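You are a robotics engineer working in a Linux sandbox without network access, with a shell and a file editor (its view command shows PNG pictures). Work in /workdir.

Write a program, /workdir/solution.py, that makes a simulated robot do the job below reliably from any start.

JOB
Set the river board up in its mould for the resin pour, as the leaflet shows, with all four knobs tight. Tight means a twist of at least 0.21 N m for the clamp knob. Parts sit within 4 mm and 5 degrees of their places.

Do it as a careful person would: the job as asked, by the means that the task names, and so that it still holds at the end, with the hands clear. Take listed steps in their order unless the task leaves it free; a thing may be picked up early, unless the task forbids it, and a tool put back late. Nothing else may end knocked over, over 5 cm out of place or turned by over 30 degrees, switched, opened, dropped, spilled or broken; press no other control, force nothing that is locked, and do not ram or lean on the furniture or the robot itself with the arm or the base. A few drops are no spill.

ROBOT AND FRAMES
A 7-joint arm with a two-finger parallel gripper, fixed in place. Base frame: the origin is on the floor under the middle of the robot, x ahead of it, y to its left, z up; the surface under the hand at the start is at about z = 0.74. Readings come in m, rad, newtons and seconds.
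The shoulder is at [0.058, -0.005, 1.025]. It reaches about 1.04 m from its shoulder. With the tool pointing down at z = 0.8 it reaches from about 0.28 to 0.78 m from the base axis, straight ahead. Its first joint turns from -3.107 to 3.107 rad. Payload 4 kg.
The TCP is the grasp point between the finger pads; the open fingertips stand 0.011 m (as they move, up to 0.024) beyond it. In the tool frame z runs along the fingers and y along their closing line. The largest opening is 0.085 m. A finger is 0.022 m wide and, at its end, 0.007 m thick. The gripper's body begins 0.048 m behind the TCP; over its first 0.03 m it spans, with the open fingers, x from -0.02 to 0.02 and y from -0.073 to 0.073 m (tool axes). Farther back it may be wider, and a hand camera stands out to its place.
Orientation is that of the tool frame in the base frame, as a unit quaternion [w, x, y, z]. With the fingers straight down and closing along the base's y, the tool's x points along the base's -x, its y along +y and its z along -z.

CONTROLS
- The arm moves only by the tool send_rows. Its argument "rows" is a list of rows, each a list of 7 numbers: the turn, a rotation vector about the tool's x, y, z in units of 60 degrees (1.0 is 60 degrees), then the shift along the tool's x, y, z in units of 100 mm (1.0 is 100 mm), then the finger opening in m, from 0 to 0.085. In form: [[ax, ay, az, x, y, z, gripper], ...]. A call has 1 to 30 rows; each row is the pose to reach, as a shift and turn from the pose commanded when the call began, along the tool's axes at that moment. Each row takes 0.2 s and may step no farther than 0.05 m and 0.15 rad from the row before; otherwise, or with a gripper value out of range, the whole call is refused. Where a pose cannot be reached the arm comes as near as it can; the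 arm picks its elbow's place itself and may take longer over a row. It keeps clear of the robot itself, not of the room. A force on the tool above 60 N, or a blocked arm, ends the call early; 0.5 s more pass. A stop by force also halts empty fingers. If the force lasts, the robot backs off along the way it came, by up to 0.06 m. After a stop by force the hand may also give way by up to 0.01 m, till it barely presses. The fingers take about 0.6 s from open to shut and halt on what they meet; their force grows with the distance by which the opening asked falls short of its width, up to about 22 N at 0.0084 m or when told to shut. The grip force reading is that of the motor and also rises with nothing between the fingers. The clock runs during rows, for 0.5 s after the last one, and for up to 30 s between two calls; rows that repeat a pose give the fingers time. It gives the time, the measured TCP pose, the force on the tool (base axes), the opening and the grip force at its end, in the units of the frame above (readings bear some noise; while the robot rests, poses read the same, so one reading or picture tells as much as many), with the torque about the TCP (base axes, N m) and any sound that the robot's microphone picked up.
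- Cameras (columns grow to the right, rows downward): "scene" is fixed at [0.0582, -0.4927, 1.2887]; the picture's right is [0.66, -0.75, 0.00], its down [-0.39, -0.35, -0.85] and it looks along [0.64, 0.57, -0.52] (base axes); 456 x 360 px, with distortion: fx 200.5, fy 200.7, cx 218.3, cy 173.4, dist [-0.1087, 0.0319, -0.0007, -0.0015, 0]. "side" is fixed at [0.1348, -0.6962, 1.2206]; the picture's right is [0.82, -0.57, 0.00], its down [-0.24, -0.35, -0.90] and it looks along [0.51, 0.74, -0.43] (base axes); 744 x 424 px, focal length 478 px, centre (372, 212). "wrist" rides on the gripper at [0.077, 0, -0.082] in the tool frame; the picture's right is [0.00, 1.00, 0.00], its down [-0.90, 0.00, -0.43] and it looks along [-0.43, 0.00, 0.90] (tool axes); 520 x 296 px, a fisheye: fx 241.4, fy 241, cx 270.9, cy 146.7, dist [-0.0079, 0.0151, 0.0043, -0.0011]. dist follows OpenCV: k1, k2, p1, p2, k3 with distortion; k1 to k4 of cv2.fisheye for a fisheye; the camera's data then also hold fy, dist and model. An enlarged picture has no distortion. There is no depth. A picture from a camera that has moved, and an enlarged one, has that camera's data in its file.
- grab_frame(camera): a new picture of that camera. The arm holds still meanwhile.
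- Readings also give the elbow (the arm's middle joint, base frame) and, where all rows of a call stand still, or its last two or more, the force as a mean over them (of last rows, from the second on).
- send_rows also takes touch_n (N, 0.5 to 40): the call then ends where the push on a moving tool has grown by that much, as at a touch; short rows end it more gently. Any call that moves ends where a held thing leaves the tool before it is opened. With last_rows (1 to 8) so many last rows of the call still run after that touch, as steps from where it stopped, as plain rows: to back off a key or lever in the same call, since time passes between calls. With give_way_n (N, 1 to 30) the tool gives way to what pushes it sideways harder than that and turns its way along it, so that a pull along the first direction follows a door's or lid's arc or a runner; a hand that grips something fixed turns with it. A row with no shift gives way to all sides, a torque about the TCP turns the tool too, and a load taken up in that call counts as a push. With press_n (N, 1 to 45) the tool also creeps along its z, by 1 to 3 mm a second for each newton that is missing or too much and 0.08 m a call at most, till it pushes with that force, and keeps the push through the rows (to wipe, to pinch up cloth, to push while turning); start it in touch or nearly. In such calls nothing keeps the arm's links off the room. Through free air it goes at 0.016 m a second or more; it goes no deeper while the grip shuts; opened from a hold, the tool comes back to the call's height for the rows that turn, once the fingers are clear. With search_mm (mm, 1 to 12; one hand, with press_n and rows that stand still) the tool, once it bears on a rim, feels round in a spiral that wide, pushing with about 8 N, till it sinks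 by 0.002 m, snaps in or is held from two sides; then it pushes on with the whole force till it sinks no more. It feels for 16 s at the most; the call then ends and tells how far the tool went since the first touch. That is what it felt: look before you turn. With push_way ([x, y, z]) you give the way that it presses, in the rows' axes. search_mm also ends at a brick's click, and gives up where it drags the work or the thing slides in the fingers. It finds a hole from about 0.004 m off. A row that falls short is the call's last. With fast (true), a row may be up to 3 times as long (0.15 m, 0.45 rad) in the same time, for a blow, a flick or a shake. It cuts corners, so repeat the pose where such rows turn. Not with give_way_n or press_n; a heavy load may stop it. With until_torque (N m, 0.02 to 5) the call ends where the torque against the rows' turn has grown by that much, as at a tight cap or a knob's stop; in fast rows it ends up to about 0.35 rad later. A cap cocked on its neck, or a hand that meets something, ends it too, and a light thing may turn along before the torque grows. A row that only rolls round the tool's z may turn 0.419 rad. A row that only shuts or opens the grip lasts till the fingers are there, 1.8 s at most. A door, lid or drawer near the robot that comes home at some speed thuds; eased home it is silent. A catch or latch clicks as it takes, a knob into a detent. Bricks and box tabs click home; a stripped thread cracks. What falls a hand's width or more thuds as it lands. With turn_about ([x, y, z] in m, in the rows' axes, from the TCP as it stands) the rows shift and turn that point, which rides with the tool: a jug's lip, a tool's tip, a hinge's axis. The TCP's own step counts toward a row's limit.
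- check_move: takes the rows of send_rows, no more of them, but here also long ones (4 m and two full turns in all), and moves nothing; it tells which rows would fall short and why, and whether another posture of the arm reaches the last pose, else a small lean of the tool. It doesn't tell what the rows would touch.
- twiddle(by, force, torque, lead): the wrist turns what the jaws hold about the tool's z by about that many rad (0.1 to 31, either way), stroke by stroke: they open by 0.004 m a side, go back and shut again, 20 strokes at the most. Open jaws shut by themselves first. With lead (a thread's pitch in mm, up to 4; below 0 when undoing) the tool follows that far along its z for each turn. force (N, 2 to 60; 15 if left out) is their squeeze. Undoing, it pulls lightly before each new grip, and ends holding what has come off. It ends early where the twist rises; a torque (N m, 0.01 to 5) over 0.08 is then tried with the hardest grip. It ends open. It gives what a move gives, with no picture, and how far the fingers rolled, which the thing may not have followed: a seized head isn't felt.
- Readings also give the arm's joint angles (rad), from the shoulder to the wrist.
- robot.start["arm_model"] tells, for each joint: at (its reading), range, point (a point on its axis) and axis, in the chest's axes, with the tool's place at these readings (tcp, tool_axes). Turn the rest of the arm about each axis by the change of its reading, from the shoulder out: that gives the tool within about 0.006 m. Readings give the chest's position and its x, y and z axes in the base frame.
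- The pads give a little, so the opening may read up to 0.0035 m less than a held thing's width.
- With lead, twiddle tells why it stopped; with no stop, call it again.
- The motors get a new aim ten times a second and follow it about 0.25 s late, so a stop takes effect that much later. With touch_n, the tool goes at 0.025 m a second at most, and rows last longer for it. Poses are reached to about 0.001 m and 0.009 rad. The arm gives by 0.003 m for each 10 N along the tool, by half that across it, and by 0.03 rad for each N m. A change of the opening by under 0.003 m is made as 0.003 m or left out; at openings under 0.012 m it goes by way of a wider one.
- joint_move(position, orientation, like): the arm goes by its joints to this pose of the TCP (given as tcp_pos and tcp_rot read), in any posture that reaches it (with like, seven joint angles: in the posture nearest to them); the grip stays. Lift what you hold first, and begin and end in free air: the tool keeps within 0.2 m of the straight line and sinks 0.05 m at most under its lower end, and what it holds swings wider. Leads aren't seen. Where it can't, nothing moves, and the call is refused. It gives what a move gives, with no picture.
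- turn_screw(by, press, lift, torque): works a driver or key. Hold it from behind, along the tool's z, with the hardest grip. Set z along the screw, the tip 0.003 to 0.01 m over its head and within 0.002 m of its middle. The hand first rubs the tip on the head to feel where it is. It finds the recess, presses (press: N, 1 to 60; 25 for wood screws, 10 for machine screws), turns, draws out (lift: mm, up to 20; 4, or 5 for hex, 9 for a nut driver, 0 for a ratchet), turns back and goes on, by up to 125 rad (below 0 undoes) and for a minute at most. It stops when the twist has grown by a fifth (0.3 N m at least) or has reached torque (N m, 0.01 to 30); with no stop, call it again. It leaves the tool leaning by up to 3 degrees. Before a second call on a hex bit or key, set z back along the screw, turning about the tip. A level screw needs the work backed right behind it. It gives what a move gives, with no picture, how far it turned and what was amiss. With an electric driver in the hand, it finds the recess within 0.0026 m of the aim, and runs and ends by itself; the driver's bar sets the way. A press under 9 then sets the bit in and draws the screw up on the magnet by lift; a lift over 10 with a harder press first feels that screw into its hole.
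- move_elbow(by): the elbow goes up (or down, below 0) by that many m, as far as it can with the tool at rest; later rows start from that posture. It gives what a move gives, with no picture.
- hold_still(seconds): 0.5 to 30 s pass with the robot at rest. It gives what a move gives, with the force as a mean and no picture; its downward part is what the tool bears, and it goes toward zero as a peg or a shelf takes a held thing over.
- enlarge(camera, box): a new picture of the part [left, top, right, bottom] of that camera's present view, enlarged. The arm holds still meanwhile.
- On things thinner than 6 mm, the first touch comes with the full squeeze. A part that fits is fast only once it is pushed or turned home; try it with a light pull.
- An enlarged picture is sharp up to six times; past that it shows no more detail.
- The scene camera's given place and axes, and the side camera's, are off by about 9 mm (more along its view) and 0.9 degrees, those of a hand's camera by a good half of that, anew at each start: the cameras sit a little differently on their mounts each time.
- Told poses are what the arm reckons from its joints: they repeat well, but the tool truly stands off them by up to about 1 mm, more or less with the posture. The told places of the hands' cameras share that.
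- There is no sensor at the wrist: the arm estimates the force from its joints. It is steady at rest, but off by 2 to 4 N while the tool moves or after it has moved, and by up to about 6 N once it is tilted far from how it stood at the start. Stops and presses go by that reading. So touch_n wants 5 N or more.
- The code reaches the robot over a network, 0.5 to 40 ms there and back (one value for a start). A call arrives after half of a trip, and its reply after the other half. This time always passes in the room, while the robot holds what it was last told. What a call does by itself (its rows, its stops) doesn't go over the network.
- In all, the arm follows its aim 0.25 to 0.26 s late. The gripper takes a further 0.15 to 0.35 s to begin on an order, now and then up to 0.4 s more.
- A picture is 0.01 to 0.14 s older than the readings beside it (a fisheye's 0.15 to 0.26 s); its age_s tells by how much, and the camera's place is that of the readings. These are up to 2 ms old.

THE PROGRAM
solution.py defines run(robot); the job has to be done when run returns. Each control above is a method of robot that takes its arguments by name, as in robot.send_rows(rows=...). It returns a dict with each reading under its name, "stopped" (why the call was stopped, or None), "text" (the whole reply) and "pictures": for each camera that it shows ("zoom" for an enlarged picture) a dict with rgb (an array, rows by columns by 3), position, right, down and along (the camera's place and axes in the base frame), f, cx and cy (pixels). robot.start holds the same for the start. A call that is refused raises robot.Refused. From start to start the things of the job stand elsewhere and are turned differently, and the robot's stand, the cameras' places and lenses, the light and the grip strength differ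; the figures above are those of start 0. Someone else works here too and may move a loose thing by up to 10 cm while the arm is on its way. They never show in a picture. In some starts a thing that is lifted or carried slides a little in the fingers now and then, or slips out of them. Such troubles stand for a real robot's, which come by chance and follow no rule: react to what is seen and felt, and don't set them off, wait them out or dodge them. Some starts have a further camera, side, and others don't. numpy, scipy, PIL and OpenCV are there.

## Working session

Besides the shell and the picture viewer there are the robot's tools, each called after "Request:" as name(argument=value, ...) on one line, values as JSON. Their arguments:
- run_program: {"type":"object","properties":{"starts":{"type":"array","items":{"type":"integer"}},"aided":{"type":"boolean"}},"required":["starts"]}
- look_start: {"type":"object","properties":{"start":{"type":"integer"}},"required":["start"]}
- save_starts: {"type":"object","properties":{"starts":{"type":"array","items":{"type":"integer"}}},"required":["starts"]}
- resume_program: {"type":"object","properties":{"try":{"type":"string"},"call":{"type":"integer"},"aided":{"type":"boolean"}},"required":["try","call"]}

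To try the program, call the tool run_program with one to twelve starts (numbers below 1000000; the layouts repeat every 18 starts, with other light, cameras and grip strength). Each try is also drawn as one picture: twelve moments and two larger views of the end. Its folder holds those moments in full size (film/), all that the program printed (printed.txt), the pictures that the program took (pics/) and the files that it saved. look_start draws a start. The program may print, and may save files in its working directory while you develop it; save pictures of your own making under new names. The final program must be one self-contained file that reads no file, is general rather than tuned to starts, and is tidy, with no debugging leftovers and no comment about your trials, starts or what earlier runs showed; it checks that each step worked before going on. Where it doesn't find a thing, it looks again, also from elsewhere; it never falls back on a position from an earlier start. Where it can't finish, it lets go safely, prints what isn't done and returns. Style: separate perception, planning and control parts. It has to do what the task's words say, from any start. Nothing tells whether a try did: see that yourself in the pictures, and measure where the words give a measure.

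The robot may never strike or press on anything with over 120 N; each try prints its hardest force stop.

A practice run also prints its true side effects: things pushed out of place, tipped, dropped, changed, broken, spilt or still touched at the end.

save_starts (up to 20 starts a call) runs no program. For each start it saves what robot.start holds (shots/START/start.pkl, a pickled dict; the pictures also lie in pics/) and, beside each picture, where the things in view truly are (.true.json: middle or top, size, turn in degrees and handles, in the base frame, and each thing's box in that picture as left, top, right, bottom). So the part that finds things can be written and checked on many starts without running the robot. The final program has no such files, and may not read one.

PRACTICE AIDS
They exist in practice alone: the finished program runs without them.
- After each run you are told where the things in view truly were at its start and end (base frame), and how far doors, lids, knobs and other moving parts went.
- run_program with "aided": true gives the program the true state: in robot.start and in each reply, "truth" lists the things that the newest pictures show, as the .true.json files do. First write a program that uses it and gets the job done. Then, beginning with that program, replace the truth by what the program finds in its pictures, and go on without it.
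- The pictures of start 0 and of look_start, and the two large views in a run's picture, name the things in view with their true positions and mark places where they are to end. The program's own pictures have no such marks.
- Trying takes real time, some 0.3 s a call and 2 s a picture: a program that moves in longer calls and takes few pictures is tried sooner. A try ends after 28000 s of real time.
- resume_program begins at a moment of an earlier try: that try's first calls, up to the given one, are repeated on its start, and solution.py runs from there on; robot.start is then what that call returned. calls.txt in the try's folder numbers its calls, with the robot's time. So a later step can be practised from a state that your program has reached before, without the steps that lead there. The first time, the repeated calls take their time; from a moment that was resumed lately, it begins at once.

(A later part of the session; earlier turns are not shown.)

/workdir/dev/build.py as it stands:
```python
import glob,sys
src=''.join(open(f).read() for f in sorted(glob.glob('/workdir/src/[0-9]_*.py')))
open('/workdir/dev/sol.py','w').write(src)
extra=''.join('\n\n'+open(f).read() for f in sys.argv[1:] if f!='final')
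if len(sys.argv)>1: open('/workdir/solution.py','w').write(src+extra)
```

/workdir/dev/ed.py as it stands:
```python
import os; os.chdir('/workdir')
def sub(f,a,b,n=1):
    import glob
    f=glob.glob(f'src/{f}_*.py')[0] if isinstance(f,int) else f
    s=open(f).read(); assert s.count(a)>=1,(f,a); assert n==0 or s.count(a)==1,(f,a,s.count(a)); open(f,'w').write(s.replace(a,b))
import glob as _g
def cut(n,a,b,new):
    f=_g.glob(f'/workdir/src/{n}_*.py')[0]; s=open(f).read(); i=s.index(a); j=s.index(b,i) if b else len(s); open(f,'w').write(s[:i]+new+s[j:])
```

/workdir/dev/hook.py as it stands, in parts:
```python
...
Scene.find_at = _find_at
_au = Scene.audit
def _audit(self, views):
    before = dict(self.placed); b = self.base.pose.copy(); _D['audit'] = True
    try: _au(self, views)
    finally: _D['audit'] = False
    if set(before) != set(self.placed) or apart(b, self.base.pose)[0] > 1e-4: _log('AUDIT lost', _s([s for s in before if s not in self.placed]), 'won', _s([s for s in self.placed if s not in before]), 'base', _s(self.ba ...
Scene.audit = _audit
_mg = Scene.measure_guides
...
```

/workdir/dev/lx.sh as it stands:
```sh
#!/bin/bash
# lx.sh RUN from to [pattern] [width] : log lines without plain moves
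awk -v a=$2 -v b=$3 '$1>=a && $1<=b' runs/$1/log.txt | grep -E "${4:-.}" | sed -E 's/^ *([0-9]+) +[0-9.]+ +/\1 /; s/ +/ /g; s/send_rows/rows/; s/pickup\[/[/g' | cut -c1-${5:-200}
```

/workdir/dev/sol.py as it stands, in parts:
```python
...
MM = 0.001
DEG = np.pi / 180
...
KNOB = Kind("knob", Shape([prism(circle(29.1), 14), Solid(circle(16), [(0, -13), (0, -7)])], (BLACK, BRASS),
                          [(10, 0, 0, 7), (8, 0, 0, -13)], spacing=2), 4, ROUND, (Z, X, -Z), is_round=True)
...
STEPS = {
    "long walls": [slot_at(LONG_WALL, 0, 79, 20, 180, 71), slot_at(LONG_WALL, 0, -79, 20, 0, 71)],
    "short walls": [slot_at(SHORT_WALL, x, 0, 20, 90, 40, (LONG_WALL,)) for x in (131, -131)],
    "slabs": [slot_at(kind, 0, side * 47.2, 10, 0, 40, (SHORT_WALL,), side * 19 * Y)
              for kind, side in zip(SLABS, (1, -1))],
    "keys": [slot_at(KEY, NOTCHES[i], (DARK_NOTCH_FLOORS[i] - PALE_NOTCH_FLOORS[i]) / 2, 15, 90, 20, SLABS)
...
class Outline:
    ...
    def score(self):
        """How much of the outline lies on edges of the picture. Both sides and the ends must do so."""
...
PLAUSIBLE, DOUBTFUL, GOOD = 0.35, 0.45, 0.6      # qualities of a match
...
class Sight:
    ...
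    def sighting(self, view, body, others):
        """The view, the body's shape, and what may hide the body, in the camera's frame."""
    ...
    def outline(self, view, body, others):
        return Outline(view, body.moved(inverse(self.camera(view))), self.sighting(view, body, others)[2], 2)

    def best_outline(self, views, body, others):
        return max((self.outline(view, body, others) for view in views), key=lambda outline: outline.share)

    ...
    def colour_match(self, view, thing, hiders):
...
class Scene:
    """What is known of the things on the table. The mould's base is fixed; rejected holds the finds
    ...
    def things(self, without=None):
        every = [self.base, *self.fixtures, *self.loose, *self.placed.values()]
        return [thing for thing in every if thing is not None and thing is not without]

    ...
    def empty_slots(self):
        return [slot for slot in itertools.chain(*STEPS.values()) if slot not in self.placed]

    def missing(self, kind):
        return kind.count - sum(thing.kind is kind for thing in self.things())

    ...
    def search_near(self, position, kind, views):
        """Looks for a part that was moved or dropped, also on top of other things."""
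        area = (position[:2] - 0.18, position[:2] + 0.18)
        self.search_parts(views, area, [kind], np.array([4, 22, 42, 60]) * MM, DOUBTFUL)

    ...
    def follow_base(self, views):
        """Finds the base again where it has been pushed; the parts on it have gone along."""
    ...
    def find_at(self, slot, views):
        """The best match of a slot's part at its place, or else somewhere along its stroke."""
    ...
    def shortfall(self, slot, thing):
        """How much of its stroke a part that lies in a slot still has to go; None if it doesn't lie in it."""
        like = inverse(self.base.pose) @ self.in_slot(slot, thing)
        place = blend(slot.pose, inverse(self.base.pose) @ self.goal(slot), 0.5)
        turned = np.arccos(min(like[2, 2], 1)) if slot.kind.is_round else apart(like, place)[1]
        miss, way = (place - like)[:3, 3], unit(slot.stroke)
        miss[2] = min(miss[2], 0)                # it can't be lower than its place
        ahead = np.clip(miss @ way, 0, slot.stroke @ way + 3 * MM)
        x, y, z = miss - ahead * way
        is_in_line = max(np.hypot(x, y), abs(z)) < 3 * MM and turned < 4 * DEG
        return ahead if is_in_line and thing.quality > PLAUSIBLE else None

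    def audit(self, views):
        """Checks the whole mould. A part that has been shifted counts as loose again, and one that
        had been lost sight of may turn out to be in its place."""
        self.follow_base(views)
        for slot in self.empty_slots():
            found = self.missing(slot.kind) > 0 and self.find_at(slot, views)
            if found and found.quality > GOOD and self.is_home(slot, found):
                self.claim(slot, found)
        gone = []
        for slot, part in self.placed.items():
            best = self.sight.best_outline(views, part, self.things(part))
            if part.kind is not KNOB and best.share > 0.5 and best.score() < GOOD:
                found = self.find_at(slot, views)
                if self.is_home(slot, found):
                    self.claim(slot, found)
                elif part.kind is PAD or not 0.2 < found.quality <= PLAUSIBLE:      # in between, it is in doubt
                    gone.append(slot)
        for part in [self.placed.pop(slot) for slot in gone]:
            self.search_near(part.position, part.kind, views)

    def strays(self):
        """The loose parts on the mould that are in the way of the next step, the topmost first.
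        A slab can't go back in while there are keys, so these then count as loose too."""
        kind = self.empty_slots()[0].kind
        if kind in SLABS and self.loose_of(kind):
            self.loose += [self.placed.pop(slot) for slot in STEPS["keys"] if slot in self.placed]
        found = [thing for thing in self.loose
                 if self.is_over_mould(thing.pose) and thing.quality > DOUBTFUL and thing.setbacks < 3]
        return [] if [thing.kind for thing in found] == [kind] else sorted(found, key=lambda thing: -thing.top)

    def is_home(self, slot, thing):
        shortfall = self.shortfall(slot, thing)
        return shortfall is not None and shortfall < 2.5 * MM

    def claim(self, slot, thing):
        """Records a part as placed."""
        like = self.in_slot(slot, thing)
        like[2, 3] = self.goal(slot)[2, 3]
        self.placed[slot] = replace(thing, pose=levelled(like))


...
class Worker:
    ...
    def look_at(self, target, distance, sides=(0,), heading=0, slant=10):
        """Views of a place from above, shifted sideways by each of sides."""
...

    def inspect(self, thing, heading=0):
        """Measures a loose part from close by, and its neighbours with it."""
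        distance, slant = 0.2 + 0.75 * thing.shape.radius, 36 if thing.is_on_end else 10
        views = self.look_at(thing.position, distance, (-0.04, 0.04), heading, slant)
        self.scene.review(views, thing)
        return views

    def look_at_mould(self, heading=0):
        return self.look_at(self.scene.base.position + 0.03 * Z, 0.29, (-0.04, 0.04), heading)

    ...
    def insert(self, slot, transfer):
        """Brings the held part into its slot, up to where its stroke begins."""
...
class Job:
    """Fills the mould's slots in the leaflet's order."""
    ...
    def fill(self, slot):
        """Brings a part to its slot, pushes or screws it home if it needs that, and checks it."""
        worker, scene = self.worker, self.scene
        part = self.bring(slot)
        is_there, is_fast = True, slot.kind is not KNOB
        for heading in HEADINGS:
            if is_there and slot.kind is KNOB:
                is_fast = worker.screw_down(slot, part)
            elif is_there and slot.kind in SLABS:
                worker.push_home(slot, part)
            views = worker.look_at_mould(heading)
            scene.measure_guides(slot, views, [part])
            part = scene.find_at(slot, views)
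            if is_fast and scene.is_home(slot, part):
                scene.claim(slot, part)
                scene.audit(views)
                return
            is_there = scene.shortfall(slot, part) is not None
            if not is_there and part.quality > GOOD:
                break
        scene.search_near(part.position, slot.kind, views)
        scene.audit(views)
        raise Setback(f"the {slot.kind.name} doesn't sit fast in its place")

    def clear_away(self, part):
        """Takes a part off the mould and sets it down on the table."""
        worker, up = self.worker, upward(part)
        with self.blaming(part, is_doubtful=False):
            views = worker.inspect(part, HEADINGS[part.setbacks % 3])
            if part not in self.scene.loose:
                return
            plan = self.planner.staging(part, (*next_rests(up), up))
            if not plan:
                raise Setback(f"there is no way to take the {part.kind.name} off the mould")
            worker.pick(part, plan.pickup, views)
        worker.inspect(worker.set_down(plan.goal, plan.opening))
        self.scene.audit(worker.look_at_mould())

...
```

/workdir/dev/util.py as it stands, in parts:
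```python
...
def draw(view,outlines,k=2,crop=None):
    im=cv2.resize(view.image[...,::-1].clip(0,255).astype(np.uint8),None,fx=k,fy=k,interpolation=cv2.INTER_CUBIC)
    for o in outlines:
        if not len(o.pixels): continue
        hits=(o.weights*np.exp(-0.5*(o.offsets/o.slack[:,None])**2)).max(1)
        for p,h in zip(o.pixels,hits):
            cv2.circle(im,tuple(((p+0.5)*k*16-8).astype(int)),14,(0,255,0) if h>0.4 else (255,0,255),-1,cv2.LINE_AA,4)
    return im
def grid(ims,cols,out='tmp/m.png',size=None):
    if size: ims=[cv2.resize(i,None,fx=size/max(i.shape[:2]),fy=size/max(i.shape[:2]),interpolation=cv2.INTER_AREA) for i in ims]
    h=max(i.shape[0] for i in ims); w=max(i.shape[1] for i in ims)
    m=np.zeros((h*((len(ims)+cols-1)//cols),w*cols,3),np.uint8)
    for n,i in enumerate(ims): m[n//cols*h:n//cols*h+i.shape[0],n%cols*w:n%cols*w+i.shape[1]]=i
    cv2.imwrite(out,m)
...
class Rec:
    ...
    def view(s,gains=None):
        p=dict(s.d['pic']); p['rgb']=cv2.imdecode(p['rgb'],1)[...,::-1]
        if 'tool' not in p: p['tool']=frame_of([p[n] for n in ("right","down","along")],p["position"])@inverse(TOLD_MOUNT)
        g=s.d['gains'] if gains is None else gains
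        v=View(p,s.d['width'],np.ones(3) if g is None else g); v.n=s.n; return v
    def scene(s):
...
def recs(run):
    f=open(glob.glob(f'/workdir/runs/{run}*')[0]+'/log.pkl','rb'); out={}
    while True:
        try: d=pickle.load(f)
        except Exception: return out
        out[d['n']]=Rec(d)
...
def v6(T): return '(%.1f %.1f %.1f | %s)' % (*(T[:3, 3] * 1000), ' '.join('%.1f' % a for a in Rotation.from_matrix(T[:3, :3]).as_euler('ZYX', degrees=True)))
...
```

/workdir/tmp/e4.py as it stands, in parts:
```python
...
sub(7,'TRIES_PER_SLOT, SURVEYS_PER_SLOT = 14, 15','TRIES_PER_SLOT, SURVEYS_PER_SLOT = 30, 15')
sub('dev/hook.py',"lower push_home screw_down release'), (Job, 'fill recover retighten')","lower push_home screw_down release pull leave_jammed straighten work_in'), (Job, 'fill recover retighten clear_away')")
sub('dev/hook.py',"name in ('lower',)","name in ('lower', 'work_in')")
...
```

View /workdir/runs/037_start3997/film.png

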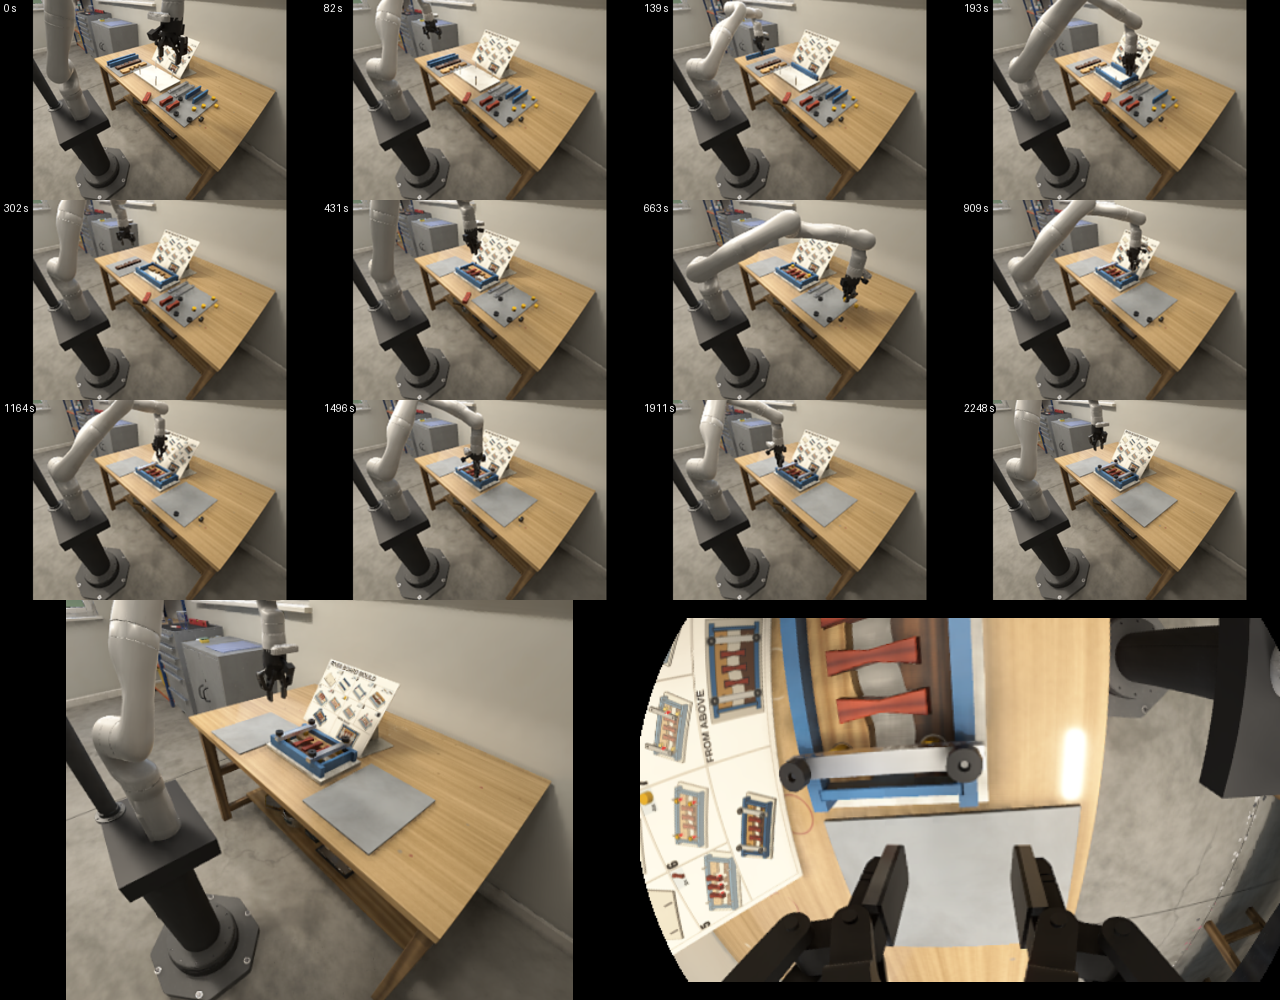

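```bash
cd /workdir && ls runs/037_start3997 runs/037_start3997/film; grep 'find_at\|audit\|AUDIT' runs/037_start3997/log.txt | sed 's/  */ /g' | cut -c1-130; echo; grep -v '^ *[0-9]* *[0-9.]* *\. ' runs/037_start3998/log.txt | awk '$1>=255 && $1<=520' | grep -v 'look_at_mould\|release\|moved\|guides\|in_hand\|lower' | sed 's/  */ /g' | cut -c1-170 | head -70
```

```text
runs/037_start3997:
calls.txt
film
film.png
log.pkl
log.txt
pics
printed.txt
solution.py

runs/037_start3997/film:
00_0s.png
01_82s.png
02_139s.png
03_193s.png
04_302s.png
05_431s.png
06_663s.png
07_909s.png
08_1164s.png
09_1496s.png
10_1911s.png
11_2248s.png
 58 119.6 < find_at slot long wall[ 0. 79.] -> long wall(709.4 28.9 780.4 | 90.0 0.0 0.0)q0.79
 88 163.3 < find_at slot long wall[ 0. -79.] -> long wall(551.6 29.0 780.5 | -90.1 0.0 0.1)q0.77
 116 198.9 < find_at slot short wall[131. 0.] -> short wall(629.5 -100.5 782.5 | 0.0 -0.1 0.1)q0.85
 145 237.4 < find_at slot short wall[-131. 0.] -> short wall(631.4 160.4 780.0 | 0.1 0.1 0.0)q0.83
 181 292.0 < find_at slot pale slab[ 0. 47.] -> pale slab(678.0 29.6 770.8 | -90.1 -0.1 -0.0)q0.88
 217 345.2 < find_at slot dark slab[ 0. -47.] -> dark slab(582.0 28.7 770.4 | -90.1 0.1 0.1)q0.88
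 245 395.8 < find_at slot key[0. 3.] -> key(632.1 29.5 774.8 | -0.1 -0.4 -0.3)q0.77
 273 432.6 < find_at slot key[-48. -3.] -> key(627.9 77.8 774.6 | 1.1 0.5 0.1)q0.78
 352 560.4 < find_at slot key[48. 6.] -> key(636.2 -19.1 775.5 | -0.8 -0.2 0.5)q0.76
 380 601.3 < find_at slot pad[95. 47.] -> pad(677.7 -65.7 789.9 | -90.1 -0.0 -0.0)q0.83
 408 640.2 < find_at slot pad[-95. 47.] -> pad(677.9 124.0 790.2 | -90.0 0.0 0.0)q0.79
 436 680.4 < find_at slot pad[ 95. -47.] -> pad(582.1 -66.2 789.6 | -90.1 0.0 0.0)q0.76
 513 796.0 < find_at slot pad[-95. -47.] -> pad(583.4 124.1 790.0 | -90.1 -0.0 -0.0)q0.78
 545 842.5 < find_at slot bar[95. 0.] -> bar(629.4 -66.0 808.2 | -0.0 -0.1 -0.0)q0.78
 573 876.5 < find_at slot bar[-95. 0.] -> bar(630.0 124.3 808.7 | -0.1 0.1 -0.2)q0.78
 611 1135.2 < find_at slot knob[95. 79.] -> knob(708.7 -65.5 829.8 | -90.1 -0.3 -0.8)q0.70
 648 1392.5 < find_at slot knob[-95. 79.] -> knob(709.5 124.8 828.6 | -90.1 -0.5 -0.3)q0.79
 686 1653.7 < find_at slot knob[ 95. -79.] -> knob(550.7 -65.2 829.7 | -90.2 0.2 0.7)q0.77
 812 2066.6 < find_at slot knob[-95. -79.] -> knob(551.0 124.8 829.1 | -90.1 -0.6 0.4)q0.74

 257 426.7 > push_home [slot dark slab[ 0. -47.] dark slab(501.7 131.2 771.0 | -89.8 0.1 0.0)q0.77] 
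 270 444.9 < find_at slot dark slab[ 0. -47.] -> dark slab(481.9 131.1 770.9 | -90.0 -0.0 0.1)q0.75
 270 444.9 > fill [slot key[0. 3.]] 
 270 444.9 > inspect [key(388.6 -133.5 763.3 | 0.0 0.0 -0.1)q0.81 0] 
 276 452.1 review [v273 v276] key(388.7 -132.6 762.9 | -0.1 -0.0 -0.1)q0.78 gone [] 0.5s
 276 452.1 < transfer key(388.7 -132.6 762.9 | -0.1 -0.0 -0.1)q0.78 -> transfer[pickup[(0.0 0.0 19.3 | 0.0 0.0 180.0) w15.1 b20 o37.1 c0.19] goal(532.6 130.9 775.0 | -0.2
 276 452.1 > pick [key(388.7 -132.6 762.9 | -0.1 -0.0 -0.1)q0.78 pickup[(0.0 0.0 19.3 | 0.0 0.0 180.0) w15.1 b20 o37.1 c0.19] [v273 v276]] 
 284 462.6 > insert [slot key[0. 3.] transfer[pickup[(0.0 0.0 19.3 | 0.0 0.0 180.0) w15.1 b20 o37.1 c0.19] goal(532.6 130.9 775.0 | -0.2 0.0 0.0) o25.1 c0.19]] 
 298 480.4 < find_at slot key[0. 3.] -> key(533.5 130.1 774.8 | 0.1 -0.5 -0.8)q0.70
 298 480.4 > fill [slot key[-48. -3.]] 
 298 480.4 > inspect [key(388.7 -77.5 763.0 | 0.1 -0.0 0.0)q0.79 0] 
 304 487.9 review [v301 v304] key(388.5 -78.1 764.0 | -0.1 -0.0 -0.0)q0.86 gone [] 0.6s
 304 487.9 < transfer key(388.5 -78.1 764.0 | -0.1 -0.0 -0.0)q0.86 -> transfer[pickup[(0.0 0.0 19.3 | 0.0 0.0 180.0) w15.1 b20 o37.1 c0.21] goal(526.4 178.6 775.0 | -0.2 
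 304 487.9 > pick [key(388.5 -78.1 764.0 | -0.1 -0.0 -0.0)q0.86 pickup[(0.0 0.0 19.3 | 0.0 0.0 180.0) w15.1 b20 o37.1 c0.21] [v301 v304]] 
 312 498.1 > insert [slot key[-48. -3.] transfer[pickup[(0.0 0.0 19.3 | 0.0 0.0 180.0) w15.1 b20 o37.1 c0.21] goal(526.4 178.6 775.0 | -0.2 0.0 0.0) o25.1 c0.21]] 
 327 516.2 < find_at slot key[-48. -3.] -> key(527.5 179.2 774.9 | 0.3 0.0 0.8)q0.71
 327 516.2 > fill [slot key[48. 6.]] 
 327 516.2 > inspect [key(388.7 -188.4 763.6 | 0.1 -0.0 -0.0)q0.63 0] 
 333 523.9 review [v330 v333] key(388.7 -187.5 762.8 | -0.0 0.0 -0.2)q0.77 gone [] 1.5s
 333 523.9 < transfer key(388.7 -187.5 762.8 | -0.0 0.0 -0.2)q0.77 -> transfer[pickup[(0.0 0.0 19.3 | 0.0 0.0 180.0) w15.1 b20 o37.1 c0.14] goal(535.7 82.8 775.1 | -0.3 -
 333 523.9 > pick [key(388.7 -187.5 762.8 | -0.0 0.0 -0.2)q0.77 pickup[(0.0 0.0 19.3 | 0.0 0.0 180.0) w15.1 b20 o37.1 c0.14] [v330 v333]] 
 341 536.9 > insert [slot key[48. 6.] transfer[pickup[(0.0 0.0 19.3 | 0.0 0.0 180.0) w15.1 b20 o37.1 c0.14] goal(535.7 82.8 775.1 | -0.3 -0.0 0.0) o25.1 c0.14]] 
 355 555.2 < find_at slot key[48. 6.] -> key(537.6 82.9 777.7 | -0.1 -0.2 -0.5)q0.61
 355 555.2 > fill [slot pad[95. 47.]] 
 355 555.2 > inspect [pad(529.2 -302.3 758.2 | 0.7 0.0 -0.0)q0.74 0] 
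 361 562.5 review [v358 v361] pad(529.5 -301.6 758.2 | 4.1 0.0 -0.0)q0.79 gone [] 1.7s
 361 562.5 < transfer pad(529.5 -301.6 758.2 | 4.1 0.0 -0.0)q0.79 -> transfer[pickup[(0.0 -0.0 19.0 | -30.0 0.0 180.0) w23.6 b15 o45.6 c0.32] goal(577.4 35.1 790.1 | 30.0
 361 562.5 > pick [pad(529.5 -301.6 758.2 | 4.1 0.0 -0.0)q0.79 pickup[(0.0 -0.0 19.0 | -30.0 0.0 180.0) w23.6 b15 o45.6 c0.32] [v358 v361]] 
 369 575.4 > insert [slot pad[95. 47.] transfer[pickup[(0.0 -0.0 19.0 | -30.0 0.0 180.0) w23.6 b15 o45.6 c0.32] goal(577.4 35.1 790.1 | 30.0 -0.0 0.0) o29.6 c1.33]] 
 384 594.6 < find_at slot pad[95. 47.] -> pad(578.2 35.5 790.9 | -89.9 -0.1 0.0)q0.66
 384 594.6 audit slot key[48. 6.] -> key(535.8 83.3 778.7 | 0.4 -0.8 -0.1)q0.68
 384 594.6 < search key -> [key(536.0 83.0 778.0 | 0.6 -2.5 -1.4)q0.73] 
 384 594.6 AUDIT lost [slot key[48. 6.]] won [] base base(529.8 129.9 760.1 | -90.0 0.0 0.0)q0.82
 384 594.6 > fill [slot key[48. 6.]] 
 390 600.4 < find_at slot key[48. 6.] -> key(535.6 83.2 778.2 | 0.4 -0.8 0.1)q0.70
 390 600.4 < search key -> [key(538.0 82.7 776.7 | 0.6 -3.5 -1.5)q0.69] 
 390 600.4 ! fill the key doesn't sit fast in its place
 390 600.4 > recover [] 
 396 607.2 > fill [slot key[48. 6.]] 
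 402 613.6 < find_at slot key[48. 6.] -> key(535.7 83.2 778.7 | 0.4 -0.9 -0.0)q0.69
 402 613.6 < search key -> [key(536.1 82.8 777.6 | 0.8 -4.0 -3.3)q0.66] 
 402 613.6 ! fill the key doesn't sit fast in its place
 402 613.6 > recover [] 
 408 620.7 > fill [slot key[48. 6.]] 
 408 620.7 > inspect [key(536.1 82.8 777.6 | 0.8 -4.0 -3.3)q0.66 0] 
 414 626.5 < search bar -> [bar(556.8 -59.5 760.0 | 0.8 -2.0 70.0)q0.64] 12.6s
 414 626.5 review [v411 v414] key(535.7 82.4 775.5 | -0.7 -0.0 0.0)q0.66 gone [bar(559.2 -133.5 755.9 | 0.0 0.0 -0.0)q0.42] 13.0s
 420 644.1 < find_at slot key[48. 6.] -> key(535.7 83.3 778.4 | 0.4 -0.7 -0.1)q0.70
 420 644.1 < search key -> [key(535.9 82.9 777.6 | 0.5 -2.2 -1.6)q0.75] 
 420 644.1 ! fill the key doesn't sit fast in its place
 420 644.1 > recover [] 
 426 651.3 > fill [slot key[48. 6.]] 
 432 656.4 < find_at slot key[48. 6.] -> key(535.6 83.2 778.5 | 0.6 -0.5 -0.8)q0.67
 432 656.4 < search key -> [key(535.9 83.0 778.1 | 0.6 -2.0 -1.4)q0.71] 
 432 656.4 ! fill the key doesn't sit fast in its place
 432 656.4 > recover [] 
 438 664.3 > fill [slot key[48. 6.]] 
 438 664.3 > inspect [key(535.9 83.0 778.1 | 0.6 -2.0 -1.4)q0.71 0] 
 444 669.1 review [v441 v444] key(535.8 82.4 775.4 | -0.8 -0.0 0.0)q0.66 gone [] 0.2s
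 450 674.0 < find_at slot key[48. 6.] -> key(536.8 82.7 775.5 | 0.1 0.1 0.3)q0.46
 450 674.0 > fill [slot pad[-95. 47.]] 
 450 674.0 > inspect [pad(597.7 -320.7 758.0 | 10.3 -0.0 -0.1)q0.80 0] 
 456 681.1 review [v453 v456] pad(597.5 -320.7 758.2 | 7.6 0.0 -0.1)q0.75 gone [] 1.3s
 456 681.1 < transfer pad(597.5 -320.7 758.2 | 7.6 0.0 -0.1)q0.75 -> transfer[pickup[(0.0 -0.0 19.0 | -45.0 0.0 180.0) w23.7 b15 o45.7 c0.32] goal(577.4 225.3 790.1 | 45.
 456 681.1 > pick [pad(597.5 -320.7 758.2 | 7.6 0.0 -0.1)q0.75 pickup[(0.0 -0.0 19.0 | -45.0 0.0 180.0) w23.7 b15 o45.7 c0.32] [v453 v456]] 
 464 694.5 > insert [slot pad[-95. 47.] transfer[pickup[(0.0 -0.0 19.0 | -45.0 0.0 180.0) w23.7 b15 o45.7 c0.32] goal(577.4 225.3 790.1 | 45.0 -0.0 -0.0) o29.6 c0.90]] 
 478 713.3 < find_at slot pad[-95. 47.] -> pad(578.4 225.6 791.2 | -90.0 0.1 0.0)q0.76
 478 713.3 audit slot key[48. 6.] -> key(535.7 83.3 778.7 | 0.4 -0.8 0.0)q0.69
 478 713.3 < search key -> [key(538.1 82.9 777.9 | 0.8 -5.0 -1.0)q0.66] 
 478 713.3 AUDIT lost [slot key[48. 6.]] won [] base base(529.8 129.8 760.1 | -90.0 0.0 0.0)q0.82
```

```bash
cd /workdir && bash dev/lx.sh 037_start3998 341 350 . 200;  grep 'key\[48. 6.\]\|key(53[5-8]' runs/037_start3998/log.txt | awk '$1>=478' | grep -v '> fill' | sed 's/  */ /g' | cut -c1-130 | tail -32; cat > tmp/k.py <<'EOF'
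import sys; sys.path.insert(0,'dev')
from util import *
R=recs('037_start3998'); ims=[]
sc=R[384].scene(); slot=STEPS['keys'][2]; V=[R[381].view(),R[384].view()]
part=sc.placed[slot]; print(v6(part.pose))
f=sc.find_at(slot,V); print(v6(f.pose),f.quality)
for t in (part,f):
  for v in V:
    o=sc.sight.outline(v,t,sc.things(part)); im=draw(v,[o],5); c=(o.pixels.mean(0)*5).astype(int)
    ims.append(im[max(c[1]-300,0):c[1]+300,max(c[0]-150,0):c[0]+150]); print(o.score())
grid(ims,4)
EOF
python tmp/k.py
```

```text
341 . rows 5 (389.7 -187.5 834.8 | 0.1 0.5 179.5) w15.1 F [ 0.3 1.4 -1. ] q [0.3 2. 0.6 0.8] 
341 > insert [slot key[48. 6.] transfer[[(0.0 0.0 19.3 | 0.0 0.0 180.0) w15.1 b20 o37.1 c0.14] goal(535.7 82.8 775.1 | -0.3 -0.0 0.0) o25.1 c0.14]] 
342 . rows 10 (537.1 112.6 889.6 | -0.1 0.3 -179.8) w15.1 F [-1.3 0.7 -2.5] q [ 0.3 1.6 1. -0. ] 
344 < in_hand -> key(-1.7 0.1 20.1 | -0.2 0.2 -179.9)q0.55 
344 moved -0.7 0.1 0.4 0.1 0.1 -0.2 0.55
344 guides [0.63 0.71 0.74]
345 . rows 1 (537.9 83.6 878.0 | -0.5 0.3 -179.5) w15.1 F [-1.4 -0.7 -2.8] q [0.4 1.6 1. 0. ] 
345 > lower [(537.4 82.7 795.2 | -0.5 0.2 179.9) 0.0200] 
346 . rows 4 (537.7 82.6 819.0 | -0.5 0.3 -179.8) w15.1 F [-0.8 0.8 -2.1] q [0.3 1.7 0.8 0.1] 
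347 . rows 12 {'touch_n': 10} (538.3 82.3 794.3 | -0.5 0.3 -179.7) w15.1 F [-1.6 2.4 -0.6] q [0.3 1.7 0.8 0.1] stopped in row 12: TOUCH 
347 < lower -> -0.0009 
347 > release [0.0251] 
348 . rows 1 (538.3 82.3 794.3 | -0.5 0.3 -179.8) w25.2 F [-1.5 2.4 -1.1] q [0.3 1.7 0.8 0.1] 
349 . rows 4 (538.7 82.1 844.3 | -0.5 0.3 -179.8) w25.2 F [-0.6 0.3 -2.1] q [0.3 1.7 0.9 0.1] 
349 > look_at_mould [0] 
350 . rows 4 (463.2 151.8 984.6 | 16.0 -11.9 179.8) w25.2 F [-2.3 0.5 -2.9] q [ 0.3 1.9 0.9 -0. ] 
 478 713.3 > inspect [key(538.1 82.9 777.9 | 0.8 -5.0 -1.0)q0.66 0] 
 484 719.9 review [v481 v484] key(535.7 82.6 775.3 | -0.7 -0.0 0.0)q0.66 gone [] 0.3s
 490 725.7 < find_at slot key[48. 6.] -> key(535.7 83.2 778.5 | 0.4 -0.6 -1.1)q0.76
 490 725.7 < search key -> [key(538.1 82.9 777.5 | 0.6 -3.3 -1.7)q0.72] 
 502 740.6 < find_at slot key[48. 6.] -> key(537.8 83.0 777.3 | 0.3 -0.4 -1.1)q0.68
 616 893.5 audit slot key[48. 6.] -> key(535.7 83.2 778.4 | 0.4 -0.7 -0.0)q0.65
 616 893.5 < search key -> [key(535.9 82.9 777.7 | 0.4 -1.8 -1.4)q0.71] 
 622 901.1 < find_at slot key[48. 6.] -> key(535.6 83.3 779.0 | 0.4 -0.7 -0.0)q0.67
 622 901.1 < search key -> [key(535.9 83.1 778.5 | 0.5 -2.5 -1.1)q0.72] 
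 628 909.0 > inspect [key(535.9 83.1 778.5 | 0.5 -2.5 -1.1)q0.72 0] 
 634 916.0 review [v631 v634] key(537.6 82.5 774.6 | -0.8 -0.0 -0.0)q0.70 gone [] 0.2s
 640 921.0 < find_at slot key[48. 6.] -> key(535.7 83.1 778.3 | 0.4 -0.7 -0.0)q0.66
 640 921.0 < search key -> [key(535.8 82.7 777.0 | 0.3 -1.6 -1.5)q0.70] 
 652 938.3 < find_at slot key[48. 6.] -> key(535.7 83.2 778.9 | 0.5 -0.4 -0.9)q0.69
 652 938.3 < search key -> [key(535.8 83.0 778.4 | 0.5 -1.4 -1.5)q0.72] 
 658 946.7 > inspect [key(535.8 83.0 778.4 | 0.5 -1.4 -1.5)q0.72 0] 
 664 954.2 review [v661 v664] key(537.6 82.6 775.3 | -0.0 -0.0 -0.0)q0.70 gone [] 0.2s
 670 960.5 < find_at slot key[48. 6.] -> key(535.6 83.4 778.6 | 0.4 -0.7 -0.1)q0.67
 670 960.5 < search key -> [key(535.8 83.1 778.0 | 0.4 -2.0 -1.5)q0.73] 
 682 977.6 < find_at slot key[48. 6.] -> key(536.8 82.7 775.7 | 0.2 -0.1 0.4)q0.45
 682 977.6 audit slot key[48. 6.] -> key(535.7 83.3 778.4 | 0.4 -0.7 -0.1)q0.64
 682 977.6 < search key -> [key(535.8 82.9 777.1 | 0.3 -1.4 -1.7)q0.69] 
 688 984.8 < find_at slot key[48. 6.] -> key(535.6 83.1 778.8 | 0.4 -0.4 -1.2)q0.74
 688 984.8 < search key -> [key(536.1 83.0 779.1 | 0.8 -4.1 -2.7)q0.71] 
 694 992.3 > inspect [key(536.1 83.0 779.1 | 0.8 -4.1 -2.7)q0.71 0] 
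 700 998.0 review [v697 v700] key(535.9 82.5 775.4 | -0.7 -0.0 0.0)q0.65 gone [] 0.2s
 706 1002.9 < find_at slot key[48. 6.] -> key(536.7 82.5 775.2 | 0.1 -0.0 0.3)q0.47
 745 1260.1 audit slot key[48. 6.] -> key(535.8 83.2 779.0 | 0.3 -0.7 -0.2)q0.67
 745 1260.1 < search key -> [key(536.0 82.9 778.1 | 0.4 -2.0 -1.4)q0.73] 
 745 1260.1 > inspect [key(536.0 82.9 778.1 | 0.4 -2.0 -1.4)q0.73 0] 
 751 1270.3 review [v748 v751] key(535.8 82.5 775.1 | -0.8 -0.0 0.0)q0.61 gone [] 0.2s
 757 1275.2 < find_at slot key[48. 6.] -> key(536.9 82.8 775.7 | 0.3 -0.1 0.5)q0.45
(537.6 82.9 775.1 | -0.1 -0.0 -0.0)
(537.7 83.1 778.0 | -0.1 -0.3 0.3) 0.6012139897758432
0.6278445293726647
0.561475224825842
0.7142139670152076
0.515656864151753
```

View /workdir/tmp/m.png

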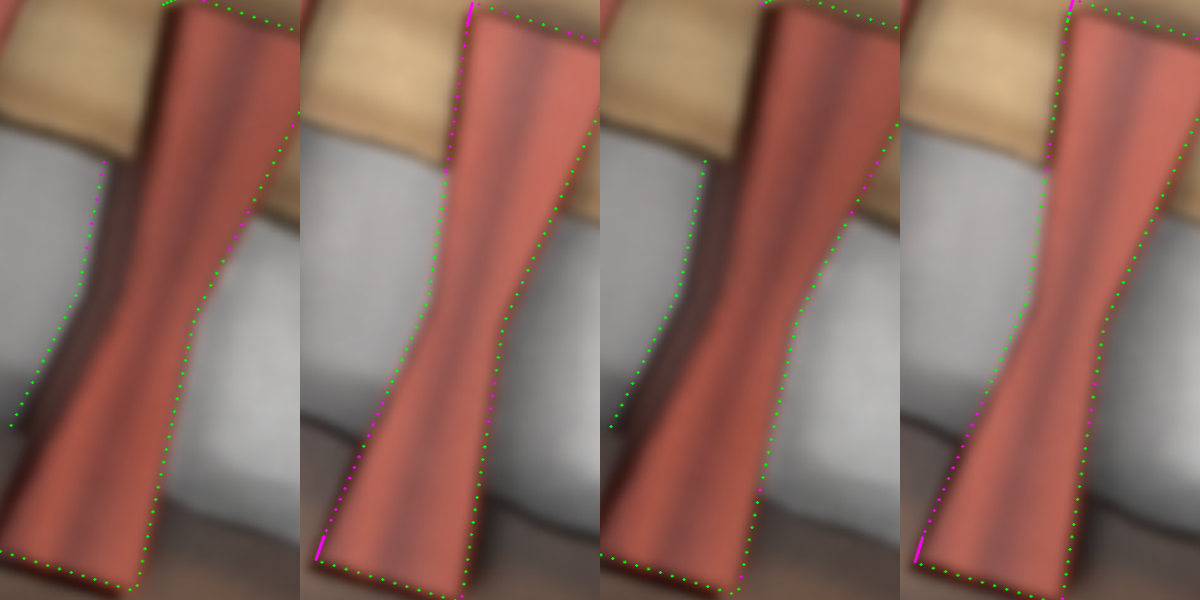

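```bash
cd /workdir && cat > tmp/zs.py <<'EOF'
import re,glob,collections,numpy as np
Zs={'long wall':780,'short wall':780,'pale slab':770,'dark slab':770,'key':775,'pad':790,'bar':808,'knob':829}
D=collections.defaultdict(list)
for f in sorted(glob.glob('runs/02[78]_*/log.txt')+glob.glob('runs/03[37]_*/log.txt')):
    seen=set()
    for l in open(f):
        m=re.match(r'\s*(\d+).*< find_at slot (.*?)(\[.*?\]) -> .*?\((\S+) (\S+) (\S+) \|.*q(\S+)',l)
        if m and float(m[7])>0.35 and (m[2],m[3]) not in seen:
            seen.add((m[2],m[3])); D[m[2]].append((float(m[6])-Zs[m[2]],f[5:-8],m[1],m[7]))
for k,v in D.items():
    z=np.array([a[0] for a in v]); print(k,len(z),'mean %.1f sd %.1f'%(z.mean(),z.std()),[(round(a[0],1),a[1][-8:],a[2],a[3]) for a in sorted(v)[::-1][:4]])
EOF
python tmp/zs.py; grep -h 'AUDIT\|audit\|> pull\|leave_jammed\|straighten\|clear_away' runs/037_*/log.txt -H | grep -v 'start3998.*key' | sed 's/  */ /g;s/runs.037_start//;s/.log.txt//' | cut -c1-150
```

```text
long wall 90 mean 0.6 sd 0.3 [(1.4, 'tart3017', '73', '0.75'), (1.2, 'tart1003', '183', '0.80'), (1.2, '_start31', '149', '0.74'), (1.1, 'tart4004', '93', '0.75')]
short wall 88 mean 0.7 sd 0.7 [(2.5, 'tart3997', '116', '0.85'), (2.1, '_start67', '284', '0.84'), (2.0, '_start49', '275', '0.81'), (1.9, 'tart3019', '243', '0.79')]
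pale slab 44 mean 0.9 sd 0.3 [(1.6, 'tart1998', '188', '0.78'), (1.4, 'tart1016', '191', '0.86'), (1.4, '_start25', '194', '0.85'), (1.3, '_start48', '210', '0.78')]
dark slab 44 mean 0.8 sd 0.3 [(1.2, 'tart4004', '224', '0.85'), (1.1, 'tart3017', '245', '0.84'), (1.1, 'tart1016', '227', '0.85'), (1.1, 'tart1001', '263', '0.86')]
key 132 mean -0.0 sd 1.1 [(2.7, 'tart3998', '355', '0.61'), (2.5, 'tart3039', '307', '0.73'), (1.9, 'tart2088', '305', '0.70'), (1.9, '_start48', '330', '0.58')]
pad 173 mean 0.4 sd 0.5 [(1.6, 'tart3017', '447', '0.82'), (1.6, 'tart1006', '340', '0.77'), (1.5, 'tart4009', '496', '0.84'), (1.5, '_start63', '404', '0.78')]
bar 85 mean 0.4 sd 0.4 [(1.3, 'tart3996', '497', '0.69'), (1.3, 'tart3053', '449', '0.71'), (1.1, 'tart3019', '602', '0.64'), (1.1, 'tart1012', '478', '0.57')]
knob 168 mean 0.3 sd 0.5 [(1.8, 'tart1001', '591', '0.68'), (1.5, 'tart4003', '534', '0.66'), (1.3, 'tart4009', '673', '0.65'), (1.3, 'tart4005', '563', '0.76')]
3996: 144 265.2 > straighten [] {'at_top': True}
3996: 145 268.6 > pull [0.0457] 
3998: 116 213.0 > straighten [] {'at_top': True}
3998: 117 216.3 > pull [0.0436] 
3998: 177 304.3 > straighten [] {'at_top': False}
3998: 181 313.0 > straighten [] {'at_top': True}
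3998: 182 316.5 > pull [0.0434] 
4003: 52 116.7 > straighten [] {'at_top': False}
4008: 565 854.6 > straighten [] {'at_top': False}
4009: 622 1183.8 audit slot short wall[131. 0.] -> short wall(438.8 101.5 780.5 | 0.4 0.0 0.2)q0.16
4009: 622 1183.8 AUDIT lost [slot short wall[131. 0.]] won [] base base(437.0 230.4 759.9 | -89.4 0.0 -0.0)q0.80
4009: 673 1469.5 audit slot short wall[131. 0.] -> short wall(438.7 101.1 780.8 | 0.3 0.1 0.2)q0.14
4009: 673 1469.5 AUDIT lost [slot short wall[131. 0.]] won [] base base(437.2 229.9 759.9 | -89.4 0.0 -0.0)q0.80
4012: 85 172.6 > straighten [] {'at_top': False}
```

```bash
cd /workdir && grep -v '^ *[0-9]* *[0-9.]* *\. ' runs/037_start4009/log.txt | awk '$1>=615 && $1<=700' | grep -v 'release\|moved\|guides\|in_hand\|lower' | sed 's/  */ /g' | cut -c1-170 | head -40; cat > tmp/k.py <<'EOF'
import sys; sys.path.insert(0,'dev')
from util import *
R=recs('037_start4009'); ims=[]
sc=R[622].scene(); slot=STEPS['short walls'][0]; V=[R[619].view(),R[622].view()]
part=sc.placed[slot]; print(v6(part.pose))
f=sc.find_at(slot,V); print(v6(f.pose),f.quality)
for v in V:
    o=sc.sight.outline(v,part,sc.things(part)); ims.append(draw(v,[o],1.2)); print(o.score(),o.share, sc.sight.colour_match(v,part,sc.sight.sighting(v,part,sc.things(part))[2]))
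grid(ims,2)
EOF
python tmp/k.py
```

```text
 622 1183.8 < find_at slot knob[95. 79.] -> knob(516.9 136.5 829.9 | -89.3 0.4 -0.5)q0.61
 622 1183.8 audit slot short wall[131. 0.] -> short wall(438.8 101.5 780.5 | 0.4 0.0 0.2)q0.16
 622 1183.8 < search short wall -> [short wall(439.9 101.7 780.9 | 0.3 0.2 5.1)q0.70] 
 622 1183.8 AUDIT lost [slot short wall[131. 0.]] won [] base base(437.0 230.4 759.9 | -89.4 0.0 -0.0)q0.80
 622 1183.8 > fill [slot short wall[131. 0.]] 
 622 1183.8 > inspect [short wall(439.9 101.7 780.9 | 0.3 0.2 5.1)q0.70 0] 
 628 1194.5 review [v625 v628] short wall(438.3 100.0 779.6 | 0.5 0.0 0.0)q0.55 gone [] 1.1s
 628 1194.5 > look_at_mould [0] 
 634 1202.1 < find_at slot short wall[131. 0.] -> short wall(439.9 100.0 780.7 | 0.4 0.1 -0.1)q0.69
 634 1202.1 > fill [slot knob[-95. 79.]] 
 634 1202.1 > inspect [knob(296.9 -217.2 762.0 | 176.4 -0.0 0.0)q0.66 0] 
 640 1214.8 review [v637 v640] knob(296.7 -217.0 761.9 | -172.2 0.0 0.0)q0.65 gone [] 2.1s
 640 1214.8 < transfer knob(296.7 -217.0 761.9 | -172.2 0.0 0.0)q0.65 -> transfer[pickup[(0.0 0.0 18.6 | 75.0 0.0 180.0) w29.0 b12 o51.0 c0.87] goal(515.8 326.7 837.4 | -
 640 1214.8 > pick [knob(296.7 -217.0 761.9 | -172.2 0.0 0.0)q0.65 pickup[(0.0 0.0 18.6 | 75.0 0.0 180.0) w29.0 b12 o51.0 c0.87] [v637 v640]] 
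 648 1227.0 > insert [slot knob[-95. 79.] transfer[pickup[(0.0 0.0 18.6 | 75.0 0.0 180.0) w29.0 b12 o51.0 c0.87] goal(515.8 326.7 837.4 | -44.3 0.0 -0.0) o39.0 c0.87]] 
 657 1244.6 > screw_down [slot knob[-95. 79.] knob(515.3 325.3 836.7 | -44.2 -0.1 -0.1)q0.60] 
 667 1461.9 > look_at_mould [0] 
 673 1469.5 < find_at slot knob[-95. 79.] -> knob(515.0 325.2 830.3 | -89.5 -0.9 -0.4)q0.65
 673 1469.5 audit slot short wall[131. 0.] -> short wall(438.7 101.1 780.8 | 0.3 0.1 0.2)q0.14
 673 1469.5 < search short wall -> [short wall(437.7 101.4 781.4 | 0.3 0.2 4.5)q0.63] 
 673 1469.5 AUDIT lost [slot short wall[131. 0.]] won [] base base(437.2 229.9 759.9 | -89.4 0.0 -0.0)q0.80
 673 1469.5 > fill [slot short wall[131. 0.]] 
 673 1469.5 > inspect [short wall(437.7 101.4 781.4 | 0.3 0.2 4.5)q0.63 0] 
 679 1479.0 review [v676 v679] short wall(438.5 99.7 779.3 | 0.3 -0.0 0.1)q0.61 gone [] 0.4s
 679 1479.0 > look_at_mould [0] 
 685 1485.3 < find_at slot short wall[131. 0.] -> short wall(438.6 101.1 780.2 | 0.3 0.1 0.3)q0.16
 685 1485.3 > look_at_mould [60] 
 691 1493.0 < find_at slot short wall[131. 0.] -> short wall(439.8 100.6 780.0 | 0.6 -0.2 0.0)q0.77
 691 1493.0 > fill [slot knob[ 95. -79.]] 
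 691 1493.0 > inspect [knob(318.0 -143.3 759.7 | 173.7 -0.0 -0.0)q0.60 0] 
 698 1506.1 review [v695 v698] knob(318.6 -141.3 762.0 | 170.2 -0.0 0.0)q0.63 gone [] 1.7s
 698 1506.1 < transfer knob(318.6 -141.3 762.0 | 170.2 -0.0 0.0)q0.63 -> transfer[pickup[(-0.0 0.0 18.6 | 165.0 0.0 180.0) w29.0 b12 o51.0 c0.91] goal(358.7 135.3 837.4 |
 698 1506.1 > pick [knob(318.6 -141.3 762.0 | 170.2 -0.0 0.0)q0.63 pickup[(-0.0 0.0 18.6 | 165.0 0.0 180.0) w29.0 b12 o51.0 c0.91] [v695 v698]] 
(439.5 99.4 779.8 | 0.2 0.0 -0.0)
(438.8 101.5 780.5 | 0.4 0.0 0.2) 0.1611940742827641
0.6708965813555244 0.3880597014925373 0.6919433
0.44940110229902813 0.5597014925373134 0.8268595
```

View /workdir/tmp/m.png

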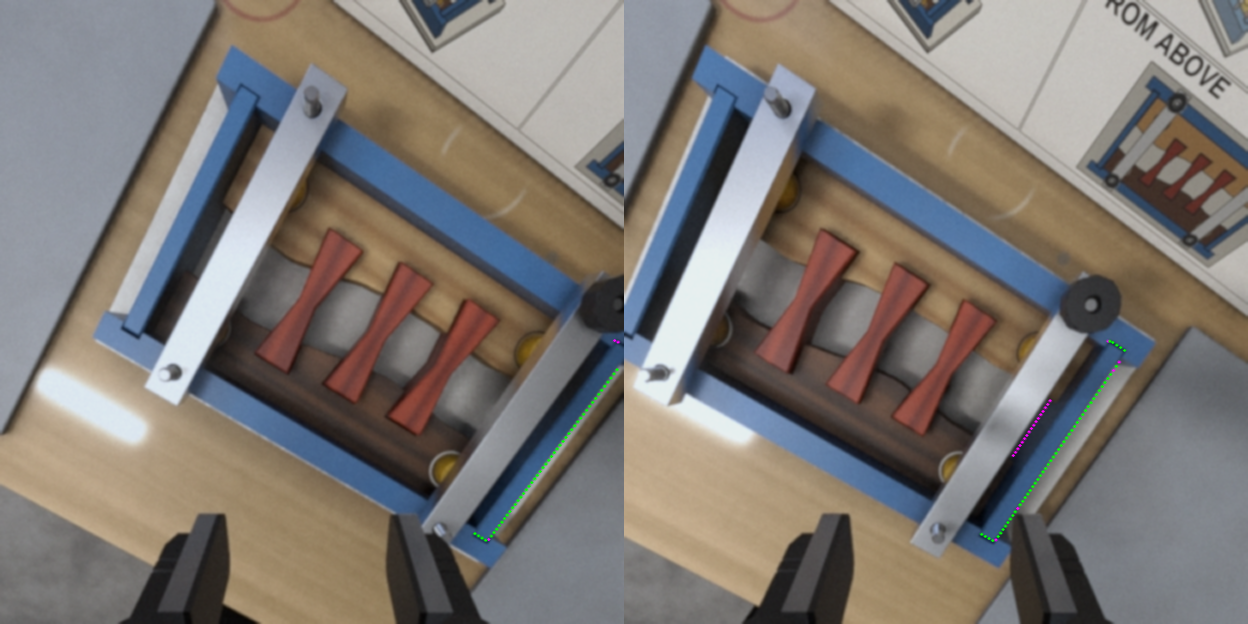

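```bash
cd /workdir && cat > tmp/e7.py <<'EOF'
import sys; sys.path.insert(0,'dev')
from ed import *
cut(4,'    def audit(self, views):','    def strays(self):','''    def confirm(self, slot, views, least=PLAUSIBLE):
        """Whether the views show a slot's part in its place, with at least that quality. If so, it counts as placed."""
        found = self.find_at(slot, views)
        is_confirmed = found.quality > least and self.is_home(slot, found)
        if is_confirmed:
            self.claim(slot, found)
        return is_confirmed

    def doubted(self, views):
        """Checks the whole mould, where a part that had been lost sight of may turn out to be in its place.
        Returns the slots whose parts seem to have shifted."""
        self.follow_base(views)
        for slot in self.empty_slots():
            if self.missing(slot.kind) > 0:
                self.confirm(slot, views, GOOD)
        outlines = {slot: self.sight.best_outline(views, part, self.things(part))
                    for slot, part in self.placed.items() if part.kind is not KNOB}
        return [slot for slot, outline in outlines.items()
                if outline.share > 0.5 and outline.score() < GOOD and not self.confirm(slot, views)]

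    def vacate(self, slots, views):
        """Counts the parts of these slots as loose again, and looks where they are."""
        for part in [self.placed.pop(slot) for slot in slots]:
            self.search_near(part.position, part.kind, views)

''')
sub(4,"is_in_line = max(np.hypot(x, y), abs(z)) < 3 * MM and turned < 4 * DEG","is_in_line = np.hypot(x, y) < 3 * MM and abs(z) < 4 * MM and turned < 4 * DEG")
sub(6,'''    def inspect(self, thing, heading=0):
        """Measures a loose part from close by, and its neighbours with it."""
        distance, slant = 0.2 + 0.75 * thing.shape.radius, 36 if thing.is_on_end else 10
        views = self.look_at(thing.position, distance, (-0.04, 0.04), heading, slant)
''','''    def look_closely(self, thing, heading=0):
        distance, slant = 0.2 + 0.75 * thing.shape.radius, 36 if thing.is_on_end else 10
        return self.look_at(thing.position, distance, (-0.04, 0.04), heading, slant)

    def inspect(self, thing, heading=0):
        """Measures a loose part from close by, and its neighbours with it."""
        views = self.look_closely(thing, heading)
''')
sub(7,'''                scene.audit(views)
                return
''','''                self.audit(views)
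                return
''')
sub(7,'''            if not is_there and part.quality > GOOD:
                break
''','')
sub(7,'''        scene.audit(views)
        raise''','''        self.audit(views)
        raise''')
sub(7,"        self.scene.audit(worker.look_at_mould())","        self.audit(worker.look_at_mould())")
sub(7,"        scene.audit(worker.look_at_mould())","        self.audit(worker.look_at_mould())")
sub(7,'''    def clear_away(self, part):''','''    def audit(self, views):
        """Checks the whole mould, and takes a closer look at each part that seems to have shifted."""
        scene, look_closely = self.scene, self.worker.look_closely
        shifted = [slot for slot in scene.doubted(views) if not scene.confirm(slot, look_closely(scene.placed[slot]))]
        scene.vacate(shifted, views)

    def clear_away(self, part):''')
sub('dev/hook.py','_au = Scene.audit','_au = Job.audit')
sub('dev/hook.py','''def _audit(self, views):
    before''','''def _audit(job, views):
    self = job.scene
    before''')
sub('dev/hook.py','try: _au(self, views)','try: _au(job, views)')
sub('dev/hook.py','Scene.audit = _audit','Job.audit = _audit')
EOF
python tmp/e7.py && python dev/build.py && awk 'length>120{print FILENAME": "FNR}' src/*.py; grep -n 'audit' src/*.py; cat > tmp/k.py <<'EOF'
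import sys; sys.path.insert(0,'dev')
from util import *
for run,wide,close in (('037_start4009',(619,622),(625,628)),('037_start4009',(670,673),(676,679)),('037_start3998',(475,478),(481,484)),('037_start3998',(742,745),(748,751)),('036_start3022',(304,307),(316,319))):
    R=recs(run); sc=R[wide[1]].scene(); V=[R[n].view() for n in wide]; C=[R[n].view() for n in close]
    d=sc.doubted(V); print(run,[s.kind.name for s in d],[(v6(f.pose),round(f.quality,2)) for f in (sc.find_at(s,C) for s in d)],[sc.confirm(s,C) for s in d])
EOF
python tmp/k.py
```

```text
src/7_job.py:121:                self.audit(views)
src/7_job.py:125:        self.audit(views)
src/7_job.py:128:    def audit(self, views):
src/7_job.py:146:        self.audit(worker.look_at_mould())
src/7_job.py:174:        self.audit(worker.look_at_mould())
037_start4009 ['short wall'] [('(438.4 100.0 779.4 | 0.5 0.1 0.1)', np.float64(0.56))] [np.True_]
037_start4009 ['short wall'] [('(438.5 99.7 779.0 | 0.3 -0.0 0.3)', np.float64(0.61))] [np.True_]
037_start3998 [] [] []
037_start3998 [] [] []
036_start3022 ['dark slab', 'key'] [('(532.3 229.9 770.0 | -89.2 -0.0 0.0)', np.float64(0.15)), ('(581.9 227.8 774.5 | 1.3 0.5 0.2)', np.float64(0.36))] [np.False_, np.True_]
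```

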